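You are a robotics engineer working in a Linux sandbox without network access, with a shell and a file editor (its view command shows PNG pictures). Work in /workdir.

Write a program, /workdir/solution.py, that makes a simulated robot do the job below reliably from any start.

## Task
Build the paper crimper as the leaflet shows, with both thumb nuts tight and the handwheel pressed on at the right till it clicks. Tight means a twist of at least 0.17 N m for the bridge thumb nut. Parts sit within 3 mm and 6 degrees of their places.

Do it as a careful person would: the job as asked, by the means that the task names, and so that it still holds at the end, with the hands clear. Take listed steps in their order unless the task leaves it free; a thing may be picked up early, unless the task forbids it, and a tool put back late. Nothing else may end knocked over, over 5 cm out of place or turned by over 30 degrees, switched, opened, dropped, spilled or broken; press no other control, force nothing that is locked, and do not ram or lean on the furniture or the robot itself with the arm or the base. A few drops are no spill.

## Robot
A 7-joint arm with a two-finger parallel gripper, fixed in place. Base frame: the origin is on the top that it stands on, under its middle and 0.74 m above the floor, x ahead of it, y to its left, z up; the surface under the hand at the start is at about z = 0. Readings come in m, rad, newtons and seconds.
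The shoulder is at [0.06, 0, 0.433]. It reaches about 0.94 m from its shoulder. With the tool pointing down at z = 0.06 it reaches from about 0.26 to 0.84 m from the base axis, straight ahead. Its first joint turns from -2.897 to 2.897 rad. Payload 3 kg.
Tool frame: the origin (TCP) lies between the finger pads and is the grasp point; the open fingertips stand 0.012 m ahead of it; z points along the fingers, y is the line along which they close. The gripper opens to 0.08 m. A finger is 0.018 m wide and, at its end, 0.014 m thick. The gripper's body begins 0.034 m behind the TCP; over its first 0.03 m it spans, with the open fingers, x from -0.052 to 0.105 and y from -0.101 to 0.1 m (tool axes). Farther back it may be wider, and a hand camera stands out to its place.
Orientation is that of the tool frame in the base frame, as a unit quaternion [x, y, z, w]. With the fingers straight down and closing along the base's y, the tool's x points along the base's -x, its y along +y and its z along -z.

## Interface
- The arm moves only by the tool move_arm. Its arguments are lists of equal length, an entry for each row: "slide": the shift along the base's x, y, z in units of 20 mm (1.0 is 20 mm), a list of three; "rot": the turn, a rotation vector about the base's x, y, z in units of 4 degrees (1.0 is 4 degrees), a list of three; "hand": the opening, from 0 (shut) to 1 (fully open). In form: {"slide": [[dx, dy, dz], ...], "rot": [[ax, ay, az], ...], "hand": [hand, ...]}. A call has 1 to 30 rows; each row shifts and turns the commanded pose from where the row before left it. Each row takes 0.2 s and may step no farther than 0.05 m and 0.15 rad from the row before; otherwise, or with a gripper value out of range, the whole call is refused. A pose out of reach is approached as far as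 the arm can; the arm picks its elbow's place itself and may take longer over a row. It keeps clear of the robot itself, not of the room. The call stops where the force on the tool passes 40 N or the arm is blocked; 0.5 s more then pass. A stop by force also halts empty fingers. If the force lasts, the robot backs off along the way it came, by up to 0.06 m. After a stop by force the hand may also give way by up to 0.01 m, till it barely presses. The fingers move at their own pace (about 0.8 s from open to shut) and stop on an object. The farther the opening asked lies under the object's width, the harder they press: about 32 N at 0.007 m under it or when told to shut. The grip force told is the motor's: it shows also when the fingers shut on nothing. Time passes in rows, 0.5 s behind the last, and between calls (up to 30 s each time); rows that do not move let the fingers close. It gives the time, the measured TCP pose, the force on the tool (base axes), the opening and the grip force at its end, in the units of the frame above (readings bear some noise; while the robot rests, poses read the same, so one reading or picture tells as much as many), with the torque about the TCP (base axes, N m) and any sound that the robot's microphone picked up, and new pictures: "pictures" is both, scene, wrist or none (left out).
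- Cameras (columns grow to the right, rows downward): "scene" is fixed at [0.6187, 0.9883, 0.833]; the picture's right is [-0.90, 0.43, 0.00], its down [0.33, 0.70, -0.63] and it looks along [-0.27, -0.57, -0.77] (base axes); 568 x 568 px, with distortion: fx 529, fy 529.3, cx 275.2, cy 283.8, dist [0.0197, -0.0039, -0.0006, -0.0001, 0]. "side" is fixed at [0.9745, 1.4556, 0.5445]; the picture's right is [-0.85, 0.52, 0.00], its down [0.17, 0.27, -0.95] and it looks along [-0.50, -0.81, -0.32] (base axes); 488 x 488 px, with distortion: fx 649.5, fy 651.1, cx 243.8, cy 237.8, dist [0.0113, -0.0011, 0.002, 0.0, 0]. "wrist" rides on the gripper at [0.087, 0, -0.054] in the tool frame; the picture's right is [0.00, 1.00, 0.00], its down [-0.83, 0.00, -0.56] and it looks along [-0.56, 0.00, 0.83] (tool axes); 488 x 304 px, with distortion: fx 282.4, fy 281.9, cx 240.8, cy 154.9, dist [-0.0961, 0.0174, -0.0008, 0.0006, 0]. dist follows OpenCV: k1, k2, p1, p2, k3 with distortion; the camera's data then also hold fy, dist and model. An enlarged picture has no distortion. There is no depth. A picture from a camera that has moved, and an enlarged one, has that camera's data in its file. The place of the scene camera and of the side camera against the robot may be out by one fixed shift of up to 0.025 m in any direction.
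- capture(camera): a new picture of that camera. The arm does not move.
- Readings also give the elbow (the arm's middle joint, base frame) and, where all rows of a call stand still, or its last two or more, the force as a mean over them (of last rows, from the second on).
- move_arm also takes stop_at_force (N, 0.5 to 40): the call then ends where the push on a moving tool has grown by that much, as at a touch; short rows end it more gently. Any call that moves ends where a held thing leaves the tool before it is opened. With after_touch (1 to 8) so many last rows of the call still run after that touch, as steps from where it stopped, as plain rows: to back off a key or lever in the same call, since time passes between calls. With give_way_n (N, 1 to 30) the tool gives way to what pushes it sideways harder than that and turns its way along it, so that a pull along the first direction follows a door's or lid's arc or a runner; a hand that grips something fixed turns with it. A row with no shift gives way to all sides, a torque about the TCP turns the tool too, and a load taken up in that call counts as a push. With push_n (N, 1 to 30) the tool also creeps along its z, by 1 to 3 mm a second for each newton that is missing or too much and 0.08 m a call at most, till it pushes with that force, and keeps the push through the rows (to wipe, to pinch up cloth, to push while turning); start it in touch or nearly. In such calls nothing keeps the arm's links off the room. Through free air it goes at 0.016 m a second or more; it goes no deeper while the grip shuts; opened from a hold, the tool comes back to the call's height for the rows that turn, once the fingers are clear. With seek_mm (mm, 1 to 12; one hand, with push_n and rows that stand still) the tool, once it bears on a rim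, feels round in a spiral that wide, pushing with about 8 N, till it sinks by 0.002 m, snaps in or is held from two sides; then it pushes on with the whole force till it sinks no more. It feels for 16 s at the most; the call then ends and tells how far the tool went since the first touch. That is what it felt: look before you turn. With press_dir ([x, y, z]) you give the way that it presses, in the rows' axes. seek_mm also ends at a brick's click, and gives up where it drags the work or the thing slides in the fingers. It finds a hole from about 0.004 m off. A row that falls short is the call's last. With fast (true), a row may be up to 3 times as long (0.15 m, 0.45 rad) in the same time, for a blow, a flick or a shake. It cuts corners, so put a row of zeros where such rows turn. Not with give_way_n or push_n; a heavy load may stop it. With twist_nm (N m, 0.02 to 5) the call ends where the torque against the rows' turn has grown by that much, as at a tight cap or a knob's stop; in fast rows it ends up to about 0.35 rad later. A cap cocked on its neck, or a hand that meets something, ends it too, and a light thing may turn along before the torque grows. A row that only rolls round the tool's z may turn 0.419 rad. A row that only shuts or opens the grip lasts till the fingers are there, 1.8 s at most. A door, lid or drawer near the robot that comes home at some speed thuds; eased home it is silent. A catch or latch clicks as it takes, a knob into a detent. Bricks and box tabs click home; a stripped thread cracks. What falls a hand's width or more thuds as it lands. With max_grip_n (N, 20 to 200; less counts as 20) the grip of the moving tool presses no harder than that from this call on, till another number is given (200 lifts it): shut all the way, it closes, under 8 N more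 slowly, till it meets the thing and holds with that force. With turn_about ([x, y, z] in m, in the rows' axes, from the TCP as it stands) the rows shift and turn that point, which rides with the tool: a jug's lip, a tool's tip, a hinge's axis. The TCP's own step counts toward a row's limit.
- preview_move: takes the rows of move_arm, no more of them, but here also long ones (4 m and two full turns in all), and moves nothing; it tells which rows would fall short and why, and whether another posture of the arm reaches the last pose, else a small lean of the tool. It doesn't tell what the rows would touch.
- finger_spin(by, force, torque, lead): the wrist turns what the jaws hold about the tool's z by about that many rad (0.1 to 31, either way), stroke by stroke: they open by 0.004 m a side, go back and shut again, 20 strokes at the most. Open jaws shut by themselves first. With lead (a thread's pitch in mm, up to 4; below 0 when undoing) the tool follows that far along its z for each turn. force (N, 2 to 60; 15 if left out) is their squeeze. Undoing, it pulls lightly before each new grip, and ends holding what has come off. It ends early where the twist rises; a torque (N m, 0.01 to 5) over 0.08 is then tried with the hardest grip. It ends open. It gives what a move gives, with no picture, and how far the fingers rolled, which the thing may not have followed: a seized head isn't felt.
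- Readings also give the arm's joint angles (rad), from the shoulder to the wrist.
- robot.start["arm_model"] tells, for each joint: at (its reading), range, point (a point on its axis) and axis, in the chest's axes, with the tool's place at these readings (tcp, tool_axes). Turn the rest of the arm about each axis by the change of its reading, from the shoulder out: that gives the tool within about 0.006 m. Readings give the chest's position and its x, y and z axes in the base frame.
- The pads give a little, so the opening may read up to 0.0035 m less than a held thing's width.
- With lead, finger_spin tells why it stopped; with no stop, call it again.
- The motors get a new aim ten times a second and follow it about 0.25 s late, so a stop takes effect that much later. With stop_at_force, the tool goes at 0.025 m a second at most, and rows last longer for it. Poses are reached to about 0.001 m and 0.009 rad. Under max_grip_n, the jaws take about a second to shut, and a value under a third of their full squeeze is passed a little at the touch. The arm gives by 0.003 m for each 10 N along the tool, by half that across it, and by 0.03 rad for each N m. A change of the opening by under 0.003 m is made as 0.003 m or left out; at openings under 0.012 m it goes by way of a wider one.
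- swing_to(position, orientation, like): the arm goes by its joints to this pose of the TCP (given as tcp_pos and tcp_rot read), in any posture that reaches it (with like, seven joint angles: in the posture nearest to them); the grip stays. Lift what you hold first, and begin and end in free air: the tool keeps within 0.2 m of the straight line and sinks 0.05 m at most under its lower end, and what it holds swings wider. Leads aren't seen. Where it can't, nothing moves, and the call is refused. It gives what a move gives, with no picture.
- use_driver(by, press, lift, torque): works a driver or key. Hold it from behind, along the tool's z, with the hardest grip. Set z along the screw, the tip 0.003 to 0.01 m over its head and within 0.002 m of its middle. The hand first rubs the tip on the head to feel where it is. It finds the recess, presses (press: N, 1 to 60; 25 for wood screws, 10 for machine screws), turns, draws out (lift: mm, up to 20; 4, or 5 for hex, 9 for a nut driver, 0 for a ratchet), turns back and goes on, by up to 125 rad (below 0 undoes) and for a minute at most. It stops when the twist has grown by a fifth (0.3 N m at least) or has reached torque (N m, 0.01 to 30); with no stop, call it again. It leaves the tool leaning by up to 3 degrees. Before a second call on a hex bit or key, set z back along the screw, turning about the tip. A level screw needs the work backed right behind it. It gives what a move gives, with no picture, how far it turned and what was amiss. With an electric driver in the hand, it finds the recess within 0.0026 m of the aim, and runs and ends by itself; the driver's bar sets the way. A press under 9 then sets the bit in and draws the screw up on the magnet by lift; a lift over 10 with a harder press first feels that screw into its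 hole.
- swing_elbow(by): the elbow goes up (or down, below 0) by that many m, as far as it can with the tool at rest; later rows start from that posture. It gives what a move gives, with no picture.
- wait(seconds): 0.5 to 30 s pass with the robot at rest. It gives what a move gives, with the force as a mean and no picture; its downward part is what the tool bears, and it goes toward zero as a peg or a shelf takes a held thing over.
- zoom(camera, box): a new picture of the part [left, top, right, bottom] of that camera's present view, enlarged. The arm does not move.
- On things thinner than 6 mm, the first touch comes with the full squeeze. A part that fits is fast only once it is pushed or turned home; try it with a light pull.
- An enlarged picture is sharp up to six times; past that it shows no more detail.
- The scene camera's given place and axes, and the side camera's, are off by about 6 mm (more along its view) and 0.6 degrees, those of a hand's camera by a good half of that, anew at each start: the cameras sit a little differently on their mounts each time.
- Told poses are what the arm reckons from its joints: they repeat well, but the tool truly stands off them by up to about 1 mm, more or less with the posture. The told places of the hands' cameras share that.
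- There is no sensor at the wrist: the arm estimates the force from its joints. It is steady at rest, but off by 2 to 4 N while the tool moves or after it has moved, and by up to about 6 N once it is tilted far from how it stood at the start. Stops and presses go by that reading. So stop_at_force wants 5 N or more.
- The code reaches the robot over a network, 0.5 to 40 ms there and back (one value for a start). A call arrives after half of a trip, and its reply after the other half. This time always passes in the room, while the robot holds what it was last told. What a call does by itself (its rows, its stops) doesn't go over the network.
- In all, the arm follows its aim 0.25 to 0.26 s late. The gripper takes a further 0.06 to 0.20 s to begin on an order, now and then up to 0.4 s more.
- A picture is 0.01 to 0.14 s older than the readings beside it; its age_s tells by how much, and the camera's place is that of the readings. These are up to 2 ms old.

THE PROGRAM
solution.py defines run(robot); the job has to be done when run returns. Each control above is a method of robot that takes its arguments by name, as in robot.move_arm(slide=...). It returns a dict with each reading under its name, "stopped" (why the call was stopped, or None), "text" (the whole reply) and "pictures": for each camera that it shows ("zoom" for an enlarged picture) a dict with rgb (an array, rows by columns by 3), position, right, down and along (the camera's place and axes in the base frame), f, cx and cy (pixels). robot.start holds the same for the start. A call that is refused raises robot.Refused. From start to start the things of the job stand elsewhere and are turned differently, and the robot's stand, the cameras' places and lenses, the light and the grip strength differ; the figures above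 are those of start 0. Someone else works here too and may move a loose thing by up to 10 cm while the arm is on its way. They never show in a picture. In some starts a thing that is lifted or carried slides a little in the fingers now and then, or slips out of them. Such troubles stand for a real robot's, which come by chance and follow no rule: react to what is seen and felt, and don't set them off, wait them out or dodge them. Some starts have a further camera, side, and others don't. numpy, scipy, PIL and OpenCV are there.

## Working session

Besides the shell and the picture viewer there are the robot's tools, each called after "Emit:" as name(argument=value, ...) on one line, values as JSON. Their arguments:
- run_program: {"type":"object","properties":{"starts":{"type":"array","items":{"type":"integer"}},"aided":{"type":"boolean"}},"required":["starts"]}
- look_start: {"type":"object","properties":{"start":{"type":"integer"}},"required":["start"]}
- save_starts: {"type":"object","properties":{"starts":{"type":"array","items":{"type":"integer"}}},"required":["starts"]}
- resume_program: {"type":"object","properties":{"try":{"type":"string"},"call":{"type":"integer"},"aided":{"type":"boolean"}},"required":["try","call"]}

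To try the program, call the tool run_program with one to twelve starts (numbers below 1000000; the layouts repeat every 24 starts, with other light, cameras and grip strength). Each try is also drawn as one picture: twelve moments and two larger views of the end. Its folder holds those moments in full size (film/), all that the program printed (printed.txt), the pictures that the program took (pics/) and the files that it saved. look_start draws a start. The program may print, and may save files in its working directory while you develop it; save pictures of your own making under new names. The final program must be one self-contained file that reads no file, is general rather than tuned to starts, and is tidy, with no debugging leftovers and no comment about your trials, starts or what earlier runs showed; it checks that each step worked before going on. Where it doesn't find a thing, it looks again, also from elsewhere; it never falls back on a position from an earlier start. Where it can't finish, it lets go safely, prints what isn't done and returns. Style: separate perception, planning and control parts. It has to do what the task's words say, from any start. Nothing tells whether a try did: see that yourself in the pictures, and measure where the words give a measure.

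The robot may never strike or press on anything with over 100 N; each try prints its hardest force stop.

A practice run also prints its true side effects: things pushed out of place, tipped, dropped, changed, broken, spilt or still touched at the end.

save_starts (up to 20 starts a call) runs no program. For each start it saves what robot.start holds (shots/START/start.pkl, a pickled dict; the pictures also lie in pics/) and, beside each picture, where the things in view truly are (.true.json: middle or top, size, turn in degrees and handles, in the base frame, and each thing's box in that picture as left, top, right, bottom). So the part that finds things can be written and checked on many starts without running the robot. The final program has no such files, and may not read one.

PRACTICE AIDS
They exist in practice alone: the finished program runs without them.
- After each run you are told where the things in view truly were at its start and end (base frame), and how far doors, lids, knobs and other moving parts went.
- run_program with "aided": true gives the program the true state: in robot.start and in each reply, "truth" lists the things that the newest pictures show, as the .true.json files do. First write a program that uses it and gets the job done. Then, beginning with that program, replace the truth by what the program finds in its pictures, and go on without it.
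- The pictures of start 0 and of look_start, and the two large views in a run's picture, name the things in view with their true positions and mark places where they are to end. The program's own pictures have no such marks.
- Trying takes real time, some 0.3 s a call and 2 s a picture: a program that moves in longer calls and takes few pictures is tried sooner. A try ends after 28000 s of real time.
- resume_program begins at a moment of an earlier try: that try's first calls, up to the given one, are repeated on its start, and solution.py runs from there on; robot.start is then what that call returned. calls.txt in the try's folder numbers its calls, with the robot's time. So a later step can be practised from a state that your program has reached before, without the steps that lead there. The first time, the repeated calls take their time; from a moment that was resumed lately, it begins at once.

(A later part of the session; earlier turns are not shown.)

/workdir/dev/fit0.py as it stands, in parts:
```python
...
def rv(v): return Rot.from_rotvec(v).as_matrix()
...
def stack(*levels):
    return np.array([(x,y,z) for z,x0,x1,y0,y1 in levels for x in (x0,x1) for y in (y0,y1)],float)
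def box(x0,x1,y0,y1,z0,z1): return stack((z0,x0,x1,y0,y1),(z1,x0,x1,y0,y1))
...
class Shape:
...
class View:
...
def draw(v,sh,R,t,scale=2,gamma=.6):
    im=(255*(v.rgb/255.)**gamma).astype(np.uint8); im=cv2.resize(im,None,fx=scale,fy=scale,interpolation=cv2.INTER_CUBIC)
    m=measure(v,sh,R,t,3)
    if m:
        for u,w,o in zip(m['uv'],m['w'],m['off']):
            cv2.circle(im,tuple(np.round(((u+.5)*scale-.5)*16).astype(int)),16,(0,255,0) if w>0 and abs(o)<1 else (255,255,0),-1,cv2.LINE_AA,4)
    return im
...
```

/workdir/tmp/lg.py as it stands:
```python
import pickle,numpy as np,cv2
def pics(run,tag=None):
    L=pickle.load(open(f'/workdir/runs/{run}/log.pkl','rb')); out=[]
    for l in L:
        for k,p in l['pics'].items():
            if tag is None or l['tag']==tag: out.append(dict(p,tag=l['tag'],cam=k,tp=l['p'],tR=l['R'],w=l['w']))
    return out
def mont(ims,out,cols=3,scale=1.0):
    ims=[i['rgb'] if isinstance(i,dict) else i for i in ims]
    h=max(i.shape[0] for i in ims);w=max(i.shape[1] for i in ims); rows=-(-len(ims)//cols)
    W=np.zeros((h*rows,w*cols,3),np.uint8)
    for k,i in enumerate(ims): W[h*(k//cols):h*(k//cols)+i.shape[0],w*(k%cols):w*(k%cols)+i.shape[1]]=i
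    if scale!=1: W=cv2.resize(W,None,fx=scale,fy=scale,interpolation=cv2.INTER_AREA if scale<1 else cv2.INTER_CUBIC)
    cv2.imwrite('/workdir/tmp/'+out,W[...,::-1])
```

View /workdir/tmp/a.png

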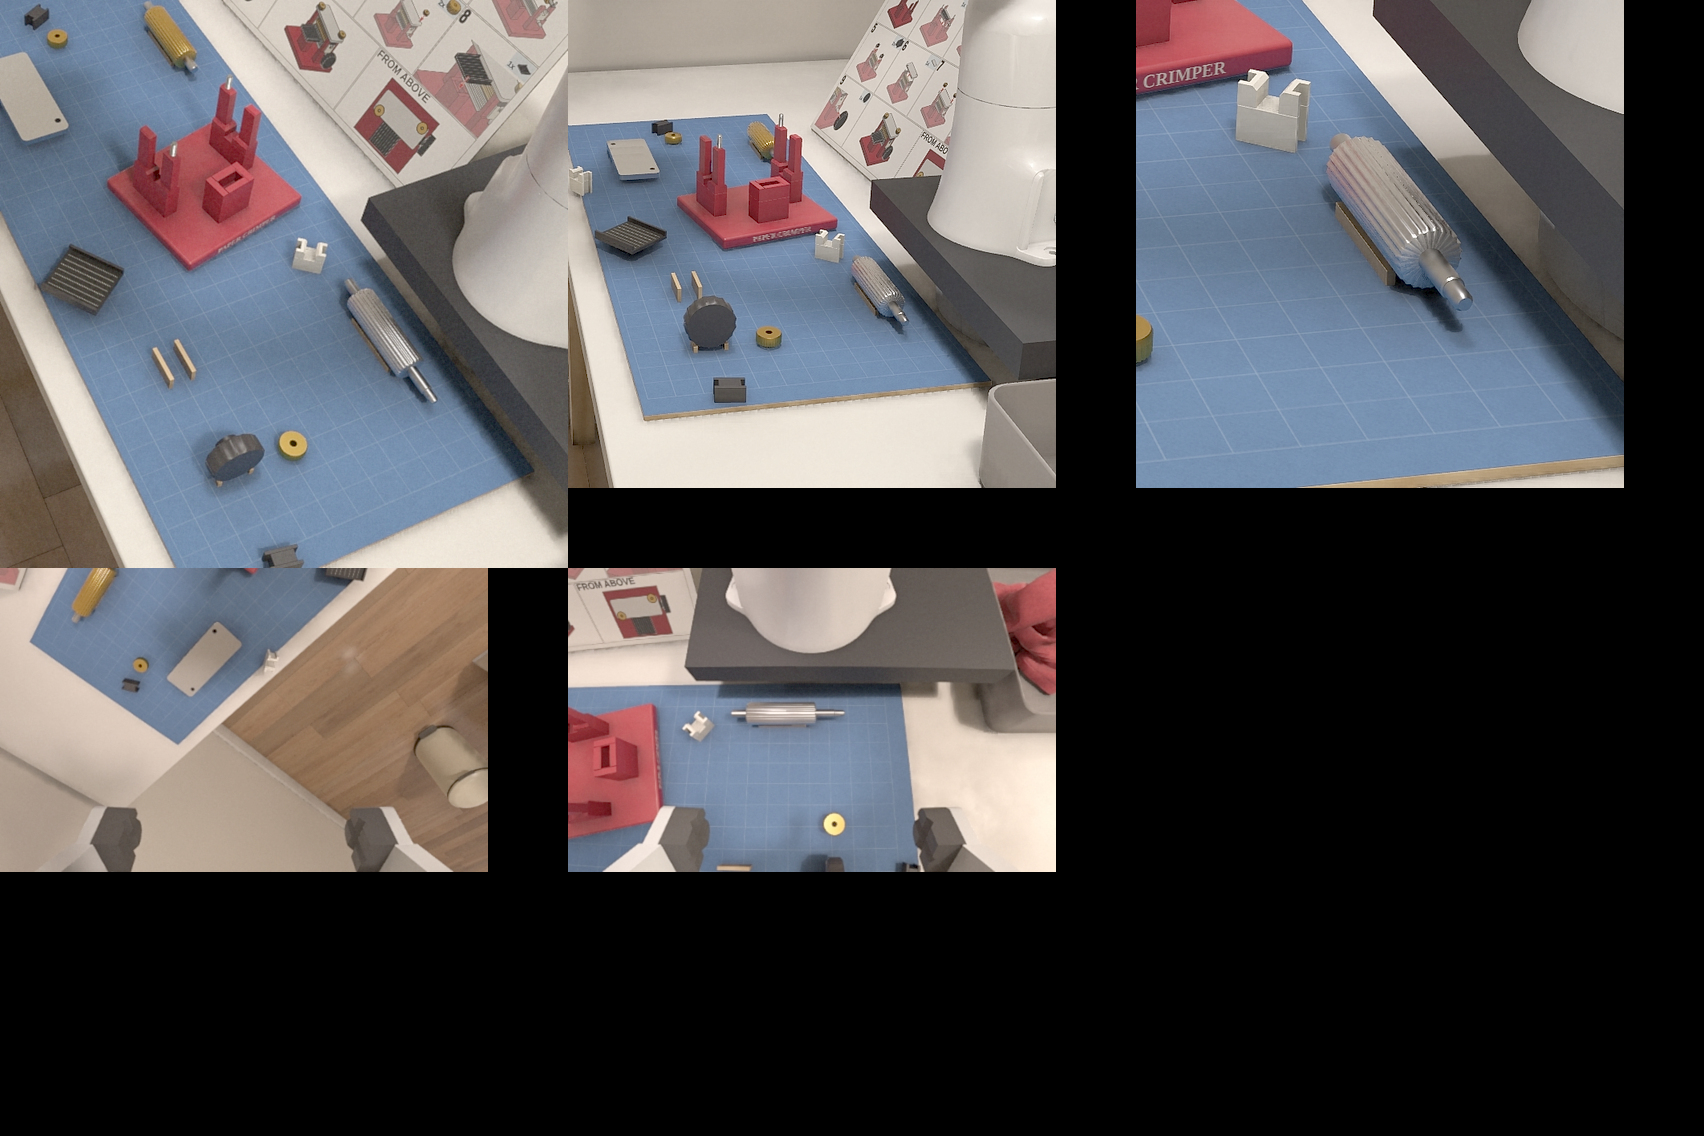

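```bash
cd /workdir/tmp; cat > col.py <<'EOF'
import pickle,json,numpy as np,cv2
from lg import *
np.set_printoptions(precision=2,suppress=True,linewidth=170)
ims=[]
for i in range(12):
    d=pickle.load(open(f'../shots/{i}/start.pkl','rb'))
    s=''
    for cam in ('scene','wrist','side'):
        im=cv2.GaussianBlur(d['pictures'][cam]['rgb'].astype(np.float32),(0,0),1); L=np.log(im+10)
        a=L[...,0]-L[...,1]; b=L[...,2]-L[...,1]; blue=(b-a>0.3)
        w=(~blue)&(L[...,1]>np.percentile(L[...,1],85))
        red=a>0.7
        f=lambda m: np.array([np.median(a[m]),np.median(b[m]),np.median(L[...,1][m])]) if m.sum()>50 else None
        s+=f' {cam} mat {f(blue)} tab {f(w)}'
    print(i,s)
import sys; sys.path.insert(0,'../dev')
from fit0 import *
M=np.array([1.09,1.94,-2.09,-2.55,-7.75,1.55])*1e-3
out=[]
for p in pics('004_start5','fingers')+[pics('004_start5','frame')[2]]:
    v=View(p); v.C=v.C0+v.tR@M[:3]; v.R=rv(v.tR@M[3:])@v.R0; h=p['w']*500
    S=[]
    for s in(1,-1): S+=[box(-9,9,s*h,s*(h+14),-8,9.5),stack((-8,-9.5,9.5,s*(h+8),s*(h+15)),(-24,-10.5,10.5,s*(h+15),s*(h+26)))]
    out.append(draw(v,Shape(S,gap=.5),p['tR'],p['tp'],1.6))
mont(out,'a.png',2)
EOF
python3 col.py
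```

```text
0  scene mat [-0.26  0.26  4.6 ] tab [ 0.07 -0.11  5.3 ] wrist mat [-0.25  0.28  4.67] tab [ 0.08 -0.09  5.22] side mat [-0.2   0.26  4.65] tab [ 0.12 -0.11  5.35]
1  scene mat [-0.3   0.27  4.68] tab [ 0.03 -0.1   5.39] wrist mat [-0.29  0.28  4.72] tab [ 0.05 -0.08  5.46] side mat [-0.26  0.27  4.69] tab [ 0.07 -0.1   5.4 ]
2  scene mat [-0.3   0.29  4.58] tab [ 0.03 -0.07  5.35] wrist mat [-0.3   0.28  4.6 ] tab [ 0.03 -0.08  5.38] side mat [-0.28  0.24  4.7 ] tab [ 0.06 -0.13  5.42]
3  scene mat [-0.25  0.26  4.65] tab [ 0.08 -0.11  5.46] wrist mat [-0.27  0.25  4.73] tab [ 0.06 -0.11  5.43] side mat [-0.22  0.19  4.75] tab [ 0.09 -0.17  5.43]
4  scene mat [-0.19  0.25  4.55] tab [ 0.14 -0.12  5.31] wrist mat [-0.25  0.25  4.54] tab [ 0.08 -0.11  5.35] side mat [-0.23  0.25  4.4 ] tab [ 0.1  -0.12  5.19]
5  scene mat [-0.28  0.29  4.56] tab [ 0.05 -0.08  5.3 ] wrist mat [-0.25  0.27  4.56] tab [ 0.08 -0.09  5.25] side mat [-0.22  0.26  4.45] tab [ 0.1  -0.1   5.09]
6  scene mat [-0.29  0.31  4.79] tab [ 0.03 -0.04  5.48] wrist mat [-0.29  0.32  4.8 ] tab [ 0.02 -0.03  5.48] side mat [-0.27  0.29  4.82] tab [ 0.05 -0.06  5.47]
7  scene mat [-0.27  0.3   4.71] tab [ 0.06 -0.07  5.42] wrist mat [-0.28  0.3   4.78] tab [ 0.04 -0.06  5.47] side mat [-0.26  0.27  4.72] tab [ 0.07 -0.09  5.37]
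8  scene mat [-0.24  0.23  4.66] tab [ 0.09 -0.13  5.35] wrist mat [-0.28  0.25  4.66] tab [ 0.05 -0.1   5.43] side mat [-0.26  0.24  4.77] tab [ 0.05 -0.12  5.48]
9  scene mat [-0.27  0.28  4.65] tab [ 0.06 -0.09  5.29] wrist mat [-0.21  0.26  4.66] tab [ 0.13 -0.11  5.25] side mat [-0.27  0.29  4.68] tab [ 0.05 -0.08  5.42]
10  scene mat [-0.29  0.32  4.72] tab [ 0.04 -0.05  5.48] wrist mat [-0.31  0.34  4.76] tab [ 0.04 -0.03  5.18] side mat [-0.28  0.3   4.64] tab [ 0.05 -0.06  5.41]
11  scene mat [-0.25  0.26  4.7 ] tab [ 0.09 -0.11  5.39] wrist mat [-0.3   0.29  4.56] tab [ 0.04 -0.07  5.27] side mat [-0.27  0.26  4.44] tab [ 0.06 -0.1   5.21]
```

View /workdir/tmp/a.png

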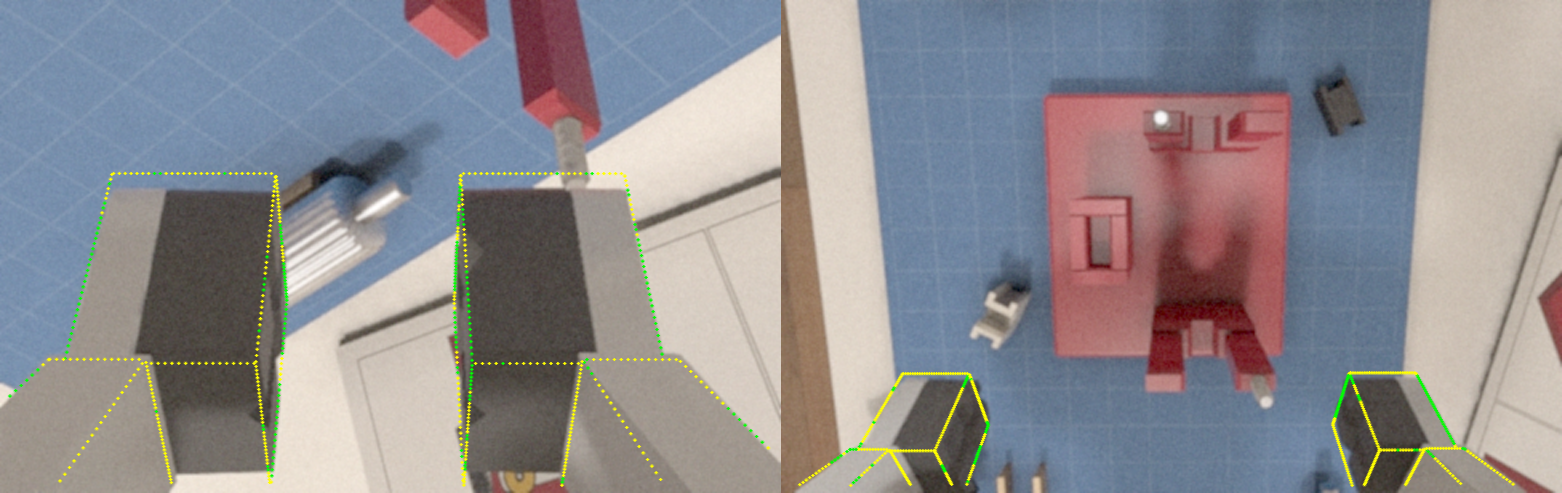

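```bash
cd /workdir; ls; ls dev tmp runs shots; wc -l dev/*.py tmp/*.py
```

```text
dev
pics
runs
shots
solution.py
start0
tmp
dev:
base.py
e1.py
e2.py
e3.py
e4.py
fit0.py
kin.py

runs:
002_start0
003_start5
004_start5
005_start5
006_start0
006_start9

shots:
0
1
10
11
2
3
4
5
6
7
8
9

tmp:
a.png
b.png
c.png
col.py
ff.py
ff2.py
ff3.py
fp.py
frame.pkl
frame2.pkl
k.py
lg.py
mont.py
s0.png
s1.png
   58 dev/base.py
   24 dev/e1.py
   27 dev/e2.py
   14 dev/e3.py
   27 dev/e4.py
  117 dev/fit0.py
   32 dev/kin.py
   25 tmp/col.py
   26 tmp/ff.py
   13 tmp/ff2.py
   14 tmp/ff3.py
   46 tmp/fp.py
   17 tmp/k.py
   14 tmp/lg.py
   12 tmp/mont.py
  466 total
```

```bash
cd /workdir; cat dev/base.py; cat dev/kin.py; cat dev/fit0.py
```

```text
import numpy as np, pickle, time
from scipy.spatial.transform import Rotation as Rot
def Rz(a):
    c,s=np.cos(a),np.sin(a); return np.array([[c,-s,0],[s,c,0],[0,0,1.]])
def rv(v): return Rot.from_rotvec(v).as_matrix()
def lg(R): return Rot.from_matrix(R).as_rotvec()
DOWN=np.diag([-1.,1,-1])
def down(yaw,pitch=0.): return Rz(yaw)@DOWN@rv([0,pitch,0])
CAMP=np.array([0.087,0,-0.054]); CAMA=np.array([-0.5629,0,0.8266])
class Bot:
    def __init__(s,robot):
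        s.r=robot; s.log=[]; s.hand=1.0; s.take(robot.start,'start')
    def take(s,o,tag=''):
        if 'tcp_pos' in o:
            s.p=np.array(o['tcp_pos']); s.R=Rot.from_quat(o['tcp_rot']).as_matrix(); s.q=np.array(o['joint angles']); s.o=o
        if o.get('truth'): s.truth=o['truth']
        s.log.append(dict(tag=tag,p=s.p,R=s.R,q=s.q,text=o['text'],w=s.o['gripper_width'],truth=o.get('truth'),pics=o.get('pictures',{})))
        return o
    def rows(s,dp,dr,n,hand=None,**kw):
        if hand is not None: s.hand=hand
        kw.setdefault('pictures','none')
        return s.take(s.r.move_arm(slide=[list(map(float,dp/n/0.02))]*n,rot=[list(map(float,dr/n/np.radians(4)))]*n,hand=[s.hand]*n,**kw))
    def go(s,p,R,step=0.04,hand=None,turn=None,**kw):
        dp=np.array(p)-s.p; dr=lg(R@s.R.T)
        n=int(max(1,np.ceil(np.linalg.norm(dp)/step),np.ceil(np.linalg.norm(dr)/0.14)))
        return s.rows(dp,dr,min(n,30),hand,**kw)
    def yaw(s):
        y=s.R[:,1]; return np.arctan2(-y[0],y[1])
    def goyaw(s,p,yaw,pitch=0.):
        az=np.arctan2(p[1],p[0]-0.06); az0=np.arctan2(s.p[1],s.p[0]-0.06)
        d=(yaw-s.yaw()+np.pi)%(2*np.pi)-np.pi
        c=[d,d-2*np.pi,d+2*np.pi]
        d=min(c,key=lambda d:abs(s.q[6]+az-az0-d+0.785))
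        y0=s.yaw(); p0=s.p.copy()
        k=int(np.ceil(abs(d)/2.5)) or 1
        for i in range(1,k+1):
            s.go(p0+(np.array(p)-p0)*i/k,down(y0+d*i/k,pitch))
        e=np.linalg.norm(s.p-p),np.linalg.norm(lg(down(yaw,pitch)@s.R.T))
        if e[0]>0.003 or e[1]>0.03: print('short',e,s.q,s.o['text'][:300])
    def view(s,X,yaw,dist,pitch=0.):
        R=down(yaw,pitch); return np.array(X)-R@CAMA*dist-R@CAMP
    def zoom_at(s,X,half,tag,cam='wrist'):
        c=s.r.start['pictures'][cam]
        if cam=='wrist':
            v=s.R.T@(np.array(X)-s.p)-CAMP; d=v@CAMA; u=v[1]/d; w=(v@np.array([-0.8266,0,-0.5629]))/d
        else:
            v=np.array(X)-c['position']; d=v@c['along']; u=v@c['right']/d; w=v@c['down']/d
        H,W=c['rgb'].shape[:2]
        u=c['cx']+c['f']*u; w=c['cy']+c['f']*w; h=half/d*c['f']; hh=h
        box=[int(max(0,u-h)),int(max(0,w-hh)),int(min(W,u+h)),int(min(H,w+hh))]
        o=s.take(s.r.zoom(camera=cam,box=box),tag)
        
        return o
    def cap(s,cam,tag): return s.take(s.r.capture(camera=cam),tag)
    def save(s): pickle.dump(s.log,open('log.pkl','wb'))
    def thing(s,name,k=0):
        t=s.r.start['truth']; t=t['things'] if isinstance(t,dict) else t
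        t=[x for x in t if name in x['name']][k]; return np.array(t['centre']),np.radians(t['yaw'])
JP=np.array([[.06,0,.433],[.06,0,.433],[.06,0,.749],[.1425,0,.749],[.06,0,1.133],[.06,0,1.133],[-.028,0,1.24],[-.028,0,1.34]])
JAX=[2,1,2,1,2,1,2]
QLO=np.array([-2.862,-1.728,-2.862,0.105,-2.862,-0.576,-3.648]); QHI=np.array([2.862,1.728,2.862,3.037,2.862,3.124,2.077])
def fk(q):
    q=np.atleast_2d(q); n=len(q); R=np.tile(np.eye(3),(n,1,1)); p=np.tile(JP[0],(n,1)); P=[];A=[]
    for j in range(7):
        P.append(p); A.append(R[:,:,JAX[j]]); v=np.zeros((n,3)); v[:,JAX[j]]=q[:,j]
        R=R@Rot.from_rotvec(v).as_matrix(); p=p+R@(JP[j+1]-JP[j])
    return p,R,np.stack(P,1),np.stack(A,1)
def ik(p,R,it=60):
    p=np.atleast_2d(p); R=R.reshape(-1,3,3); n=len(p)
    az=np.arctan2(p[:,1],p[:,0]-.06); yaw=np.arctan2(-R[:,0,1],R[:,1,1])
    q=np.tile([0,.5,0,1.9,0,.8,0.],(n,1)); q[:,0]=az; q[:,6]=(az-yaw+.785+np.pi)%(2*np.pi)-np.pi-.785
    lo=QLO+.04; hi=QHI-.04; lo[3]=.5; lo[5]=.1
    for k in range(it):
        x,Q,P,A=fk(q)
        e=np.c_[p-x,.3*Rot.from_matrix(R@Q.transpose(0,2,1)).as_rotvec()]
        J=np.concatenate([np.cross(A,x[:,None]-P),.3*A],2).transpose(0,2,1)
        Ji=J.transpose(0,2,1)@np.linalg.inv(J@J.transpose(0,2,1)+1e-4*np.eye(6))
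        z=np.zeros((n,7))
        if k<it-15: z[:,2]=-.1*q[:,2]; z[:,4]=-.1*q[:,4]
        d=(Ji@(e-(J@z[...,None])[...,0])[...,None])[...,0]+z
        d/=np.maximum(1,np.abs(d).max(1)/.3)[:,None]
        q=np.clip(q+d,lo,hi)
    return q,np.linalg.norm(e,axis=1)
def swing(b,p,R):
    q,e=ik(p,R)
    if e[0]>0.002: return False
    try: b.take(b.r.swing_to(position=list(map(float,p)),orientation=list(map(float,Rot.from_matrix(R).as_quat())),like=list(map(float,q[0]))))
    except b.r.Refused as x: print('refused',x); return False

    return True
import numpy as np, cv2
from scipy.spatial import ConvexHull
from scipy.spatial.transform import Rotation as Rot
def rv(v): return Rot.from_rotvec(v).as_matrix()
def lg(R): return Rot.from_matrix(R).as_rotvec()
def Rz(a): return rv([0,0,a])
def unit(v): return v/np.maximum(np.linalg.norm(v,axis=-1,keepdims=True),1e-12)
def stack(*levels):
    return np.array([(x,y,z) for z,x0,x1,y0,y1 in levels for x in (x0,x1) for y in (y0,y1)],float)
def box(x0,x1,y0,y1,z0,z1): return stack((z0,x0,x1,y0,y1),(z1,x0,x1,y0,y1))
def slab_x(x0,x1,yz): return np.array([(x,y,z) for x in (x0,x1) for y,z in yz],float)
def slab_y(y0,y1,xz): return np.array([(x,y,z) for y in (y0,y1) for x,z in xz],float)
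def lathe(prof,at=(0,0,0),axis=2,n=24):
    a=np.arange(n)*2*np.pi/n
    k=2/(1+np.cos(np.pi/n)); V=np.concatenate([np.c_[k*r*np.cos(a),k*r*np.sin(a),np.full(n,h)] for h,r in prof])
    return np.roll(V,(axis+1)%3,axis=1)+at
def rounded(hx,hy,r,z):
    a=np.radians(np.arange(0,91,22.5)); q=np.c_[hx-r+r*np.cos(a),hy-r+r*np.sin(a),np.full(len(a),z)]
    return np.concatenate([q*[sx,sy,1] for sx in(1,-1) for sy in(1,-1)])
def pillow(hx,hy,z0,z1,r,e):
    return np.concatenate([rounded(hx-e+e*np.cos(t),hy-e+e*np.cos(t),r-e+e*np.cos(t)+.01,z+s*(e*np.sin(t)-e)) for z,s in((z0,-1),(z1,1)) for t in np.radians(np.arange(0,91,22.5))])
class Shape:
    def __init__(s,solids,marks=(),gap=1.5):
        s.V=np.concatenate(list(solids)+list(marks))*1e-3; off=0; planes=[]; E=[]
        for k,V in enumerate(solids):
            h=ConvexHull(V*1e-3); eq=h.equations
            planes.append(eq[np.unique(np.round(eq,5)+0.,axis=0,return_index=True)[1]])
            for f,(tri,nb) in enumerate(zip(h.simplices,h.neighbors)):
                for m,g in enumerate(nb):
                    c=eq[f,:3]@eq[g,:3]
                    if g>f and c<0.99999: E.append((*(np.delete(tri,m)+off),*eq[f,:3],*eq[g,:3],c>0.91 and len(V)>20,k))
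            off+=len(V)
        for V in marks:
            for i in range(len(V)): E.append((off+i,off+(i+1)%len(V),0,0,1,0,0,1,0,-1))
            off+=len(V)
        E=np.array(E); s.planes=np.concatenate(planes); s.first=np.cumsum([0]+[len(p) for p in planes[:-1]])
        I=E[:,:2].astype(int); L=np.linalg.norm(s.V[I[:,0]]-s.V[I[:,1]],axis=1)*1e3/gap
        cs=np.r_[0,np.cumsum(L)]; at=np.arange(.5,cs[-1]); e=np.searchsorted(cs,at)-1
        s.I=I[e]; s.s=np.clip((at-cs[e])/L[e],0,1)[:,None]; E=E[e]
        s.P=s.pts(s.V); s.T=unit(s.V[s.I[:,1]]-s.V[s.I[:,0]]); s.A=E[:,2:5]; s.B=E[:,5:8]; s.smooth=E[:,8]>0; own=E[:,9].astype(int)
        a=(np.arange(16)+.5)*np.pi/8; U=np.cross(s.T,s.A)
        ring=s.P[:,None]+1e-4*(np.cos(a)[:,None]*s.A[:,None]+np.sin(a)[:,None]*U[:,None])
        ins=np.stack([np.stack([(ring[:,j]@p[:,:3].T+p[:,3]).max(1)<0 for j in range(16)],1) for p in planes],2)
        fu=ins.any(2).mean(1); fo=ins[np.arange(len(own)),:,own].mean(1)
        keep=(own<0)|(fu==fo)|(fu<.45)|((fu>.6)&(fu<.9))
        s.concave=(fu>.6)&(own>=0); s.own=own
        for k in('I','s','P','T','A','B','smooth','concave','own'): setattr(s,k,getattr(s,k)[keep])
    def pts(s,V): return V[s.I[:,0]]*(1-s.s)+V[s.I[:,1]]*s.s
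    def hides(s,P,C):
        D=unit(C-P); a=P@s.planes[:,:3].T+s.planes[:,3]+2e-5; b=D@s.planes[:,:3].T
        b[np.abs(b)<1e-9]=1e-9; t=-a/b
        t0=np.maximum.reduceat(np.where(b<0,t,-9),s.first,axis=1); t1=np.minimum.reduceat(np.where(b>0,t,9),s.first,axis=1)
        return ((t1>t0)&(t1>2e-4)).any(1)
    def visible(s,C):
        D=C-s.P; a=(D*s.A).sum(1); b=(D*s.B).sum(1)
        i=np.flatnonzero(np.where(s.smooth,a*b<0,(a>0)|(b>0)|(s.own<0)))
        return i[~s.hides(s.P[i],C)]
class View:
    def __init__(s,p):
        s.R=np.stack([p['right'],p['down'],p['along']],1); u,_,v=np.linalg.svd(s.R); s.R=u@v
        s.C=np.array(p['position']); s.f=p['f']; s.c=np.array([p['cx'],p['cy']]); s.rgb=p['rgb']; s.h,s.w=s.rgb.shape[:2]
        s.img=cv2.GaussianBlur(np.sqrt(s.rgb.astype(np.float32)+12)*16,(0,0),0.9)
        s.R0=s.R.copy(); s.C0=s.C.copy(); s.tR=p.get('tR'); s.p=p
        s.noise=np.median(np.linalg.norm(s.img[:,2:]-s.img[:,:-2],axis=2))
    def proj(s,X):
        c=(X-s.C)@s.R; return s.c+s.f*c[...,:2]/c[...,2:],c[...,2]
def measure(v,sh,R,t,reach,P=None):
    i=sh.visible(R.T@(v.C-t)); X=(sh.P if P is None else P)[i]@R.T+t; uv,z=v.proj(X)
    ok=(z>.01)&(uv>4).all(1)&(uv<[v.w-5,v.h-5]).all(1); i,X,uv,z=i[ok],X[ok],uv[ok],z[ok]
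    if len(i)==0: return None
    tan=unit(v.proj(X+1e-4*sh.T[i]@R.T)[0]-uv); nrm=tan[:,::-1]*[1,-1]
    k=np.arange(-reach-2,reach+3.); xy=(uv[:,None,None]+k[:,None,None]*nrm[:,None,None]+np.arange(-3,3.1,1.5)[:,None]*tan[:,None,None]).astype(np.float32)
    xy=xy.reshape(len(i),-1,2); pr=cv2.remap(v.img,xy[...,0],xy[...,1],cv2.INTER_LINEAR,borderMode=cv2.BORDER_REPLICATE).reshape(len(i),len(k),5,3).mean(2)
    g=np.linalg.norm(pr[:,2:]-pr[:,:-2],axis=2); a,m,b=g[:,:-2],g[:,1:-1],g[:,2:]
    off=k[2:-2]+.5*(a-b)/np.minimum(a-2*m+b,-1e-6)
    sc=np.where((m>=a)&(m>b)&(m>1.8*v.noise),np.sqrt(m)*np.exp(-.5*(off/(.6*reach))**2),0); j=sc.argmax(1); n=np.arange(len(i))
    w=np.where(sc[n,j]>0,np.minimum(1,m[n,j]/(6*v.noise)),0); off=np.where(w>0,off[n,j],0)
    G=(np.c_[nrm*v.f,-((uv-v.c)*nrm).sum(1)]/z[:,None])@v.R.T
    return dict(i=i,X=X,uv=uv,nrm=nrm,off=off,w=w,G=G)
def draw(v,sh,R,t,scale=2,gamma=.6):
    im=(255*(v.rgb/255.)**gamma).astype(np.uint8); im=cv2.resize(im,None,fx=scale,fy=scale,interpolation=cv2.INTER_CUBIC)
    m=measure(v,sh,R,t,3)
    if m:
        for u,w,o in zip(m['uv'],m['w'],m['off']):
            cv2.circle(im,tuple(np.round(((u+.5)*scale-.5)*16).astype(int)),16,(0,255,0) if w>0 and abs(o)<1 else (255,255,0),-1,cv2.LINE_AA,4)
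    return im
def bundle(views,build,par,free,R,t,sched,mount=None,gap=1.5,sv=(4e-4,1.5e-3),sm=(4e-3,8e-3),so=None):
    """object pose + camera mount + per-view tool error + dimensions"""
    par=dict(par); keys=list(dict.fromkeys(tuple(v.C0.round(4)) for v in views)); grp=[keys.index(tuple(v.C0.round(4))) for v in views]; lead=[views[grp.index(k)] for k in range(len(keys))]; nv=len(keys); nf=len(free); x=np.zeros(6+6*nv)
    if mount is not None: x[:6]=mount
    for k,v in enumerate(lead): x[6+6*k:12+6*k]=getattr(v,'e',np.zeros(6))
    def apply():
        for k,v in zip(grp,views):
            v.e=x[6+6*k:12+6*k].copy(); d=v.e+(x[:6] if v.p['wrist'] else 0)
            v.C=v.C0+v.tR@d[:3]; v.R=rv(v.tR@d[3:])@v.R0
    p0=dict(par); R0,t0=R.copy(),t.copy()
    for reach in sched:
        apply(); sh=Shape(*build(par),gap=gap); dP=[]
        for f in free:
            so_,mk=build(dict(par,**{f:par[f]+.01})); dP.append((sh.pts(np.concatenate(list(so_)+list(mk))*1e-3)-sh.P)/.01)
        n=12+6*nv+nf; H=np.zeros((n,n)); g=np.zeros(n); res=[]
        for k,v in zip(grp,views):
            m=measure(v,sh,R,t,reach)
            if m is None: continue
            G=m['G']; Jc=-np.c_[G@v.tR,np.cross(m['X']-v.C,G)@v.tR]
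            J=np.c_[Jc*v.p['wrist'],Jc,G,np.cross(m['X']-t,G),np.array([((d[m['i']]@R.T)*G).sum(1) for d in dP]).reshape(nf,len(G)).T]
            idx=np.r_[0:6,6+6*k:12+6*k,6+6*nv:n]; w=m['w']/(1+(m['off']/(reach*.25))**2)/ (reach*.7)**2
            H[np.ix_(idx,idx)]+=J.T@(J*w[:,None]); g[idx]+=J.T@(w*m['off']); res.append(m['off'][m['w']>0])
        sg=np.r_[np.repeat(sm,3),np.concatenate([np.repeat(sv if v.p['wrist'] else (.02,.02),3) for v in lead]),so if so is not None else np.full(6,1.),np.full(nf,3.)]
        cur=np.r_[x,t-t0,lg(R@R0.T),[par[f]-p0[f] for f in free]]
        H+=np.diag(sg**-2.); g-=cur/sg**2; d=np.linalg.solve(H,g)
        x+=d[:6+6*nv]; t=t+d[6+6*nv:9+6*nv]; R=rv(d[9+6*nv:12+6*nv])@R
        for j,f in enumerate(free): par[f]+=d[12+6*nv+j]
    apply(); res=np.concatenate(res); sd=np.sqrt(np.diag(np.linalg.inv(H)))
    print('med',np.median(abs(res)).round(3),len(res),'mount',(x[:6]*1e3).round(2),'t',(t*1e3).round(2),'rot',np.degrees(lg(R)).round(2))
    if nf: print({f:f'{par[f]:.2f}~{sd[12+6*nv+j]:.2f}' for j,f in enumerate(free)})
    return par,R,t,x[:6]
```

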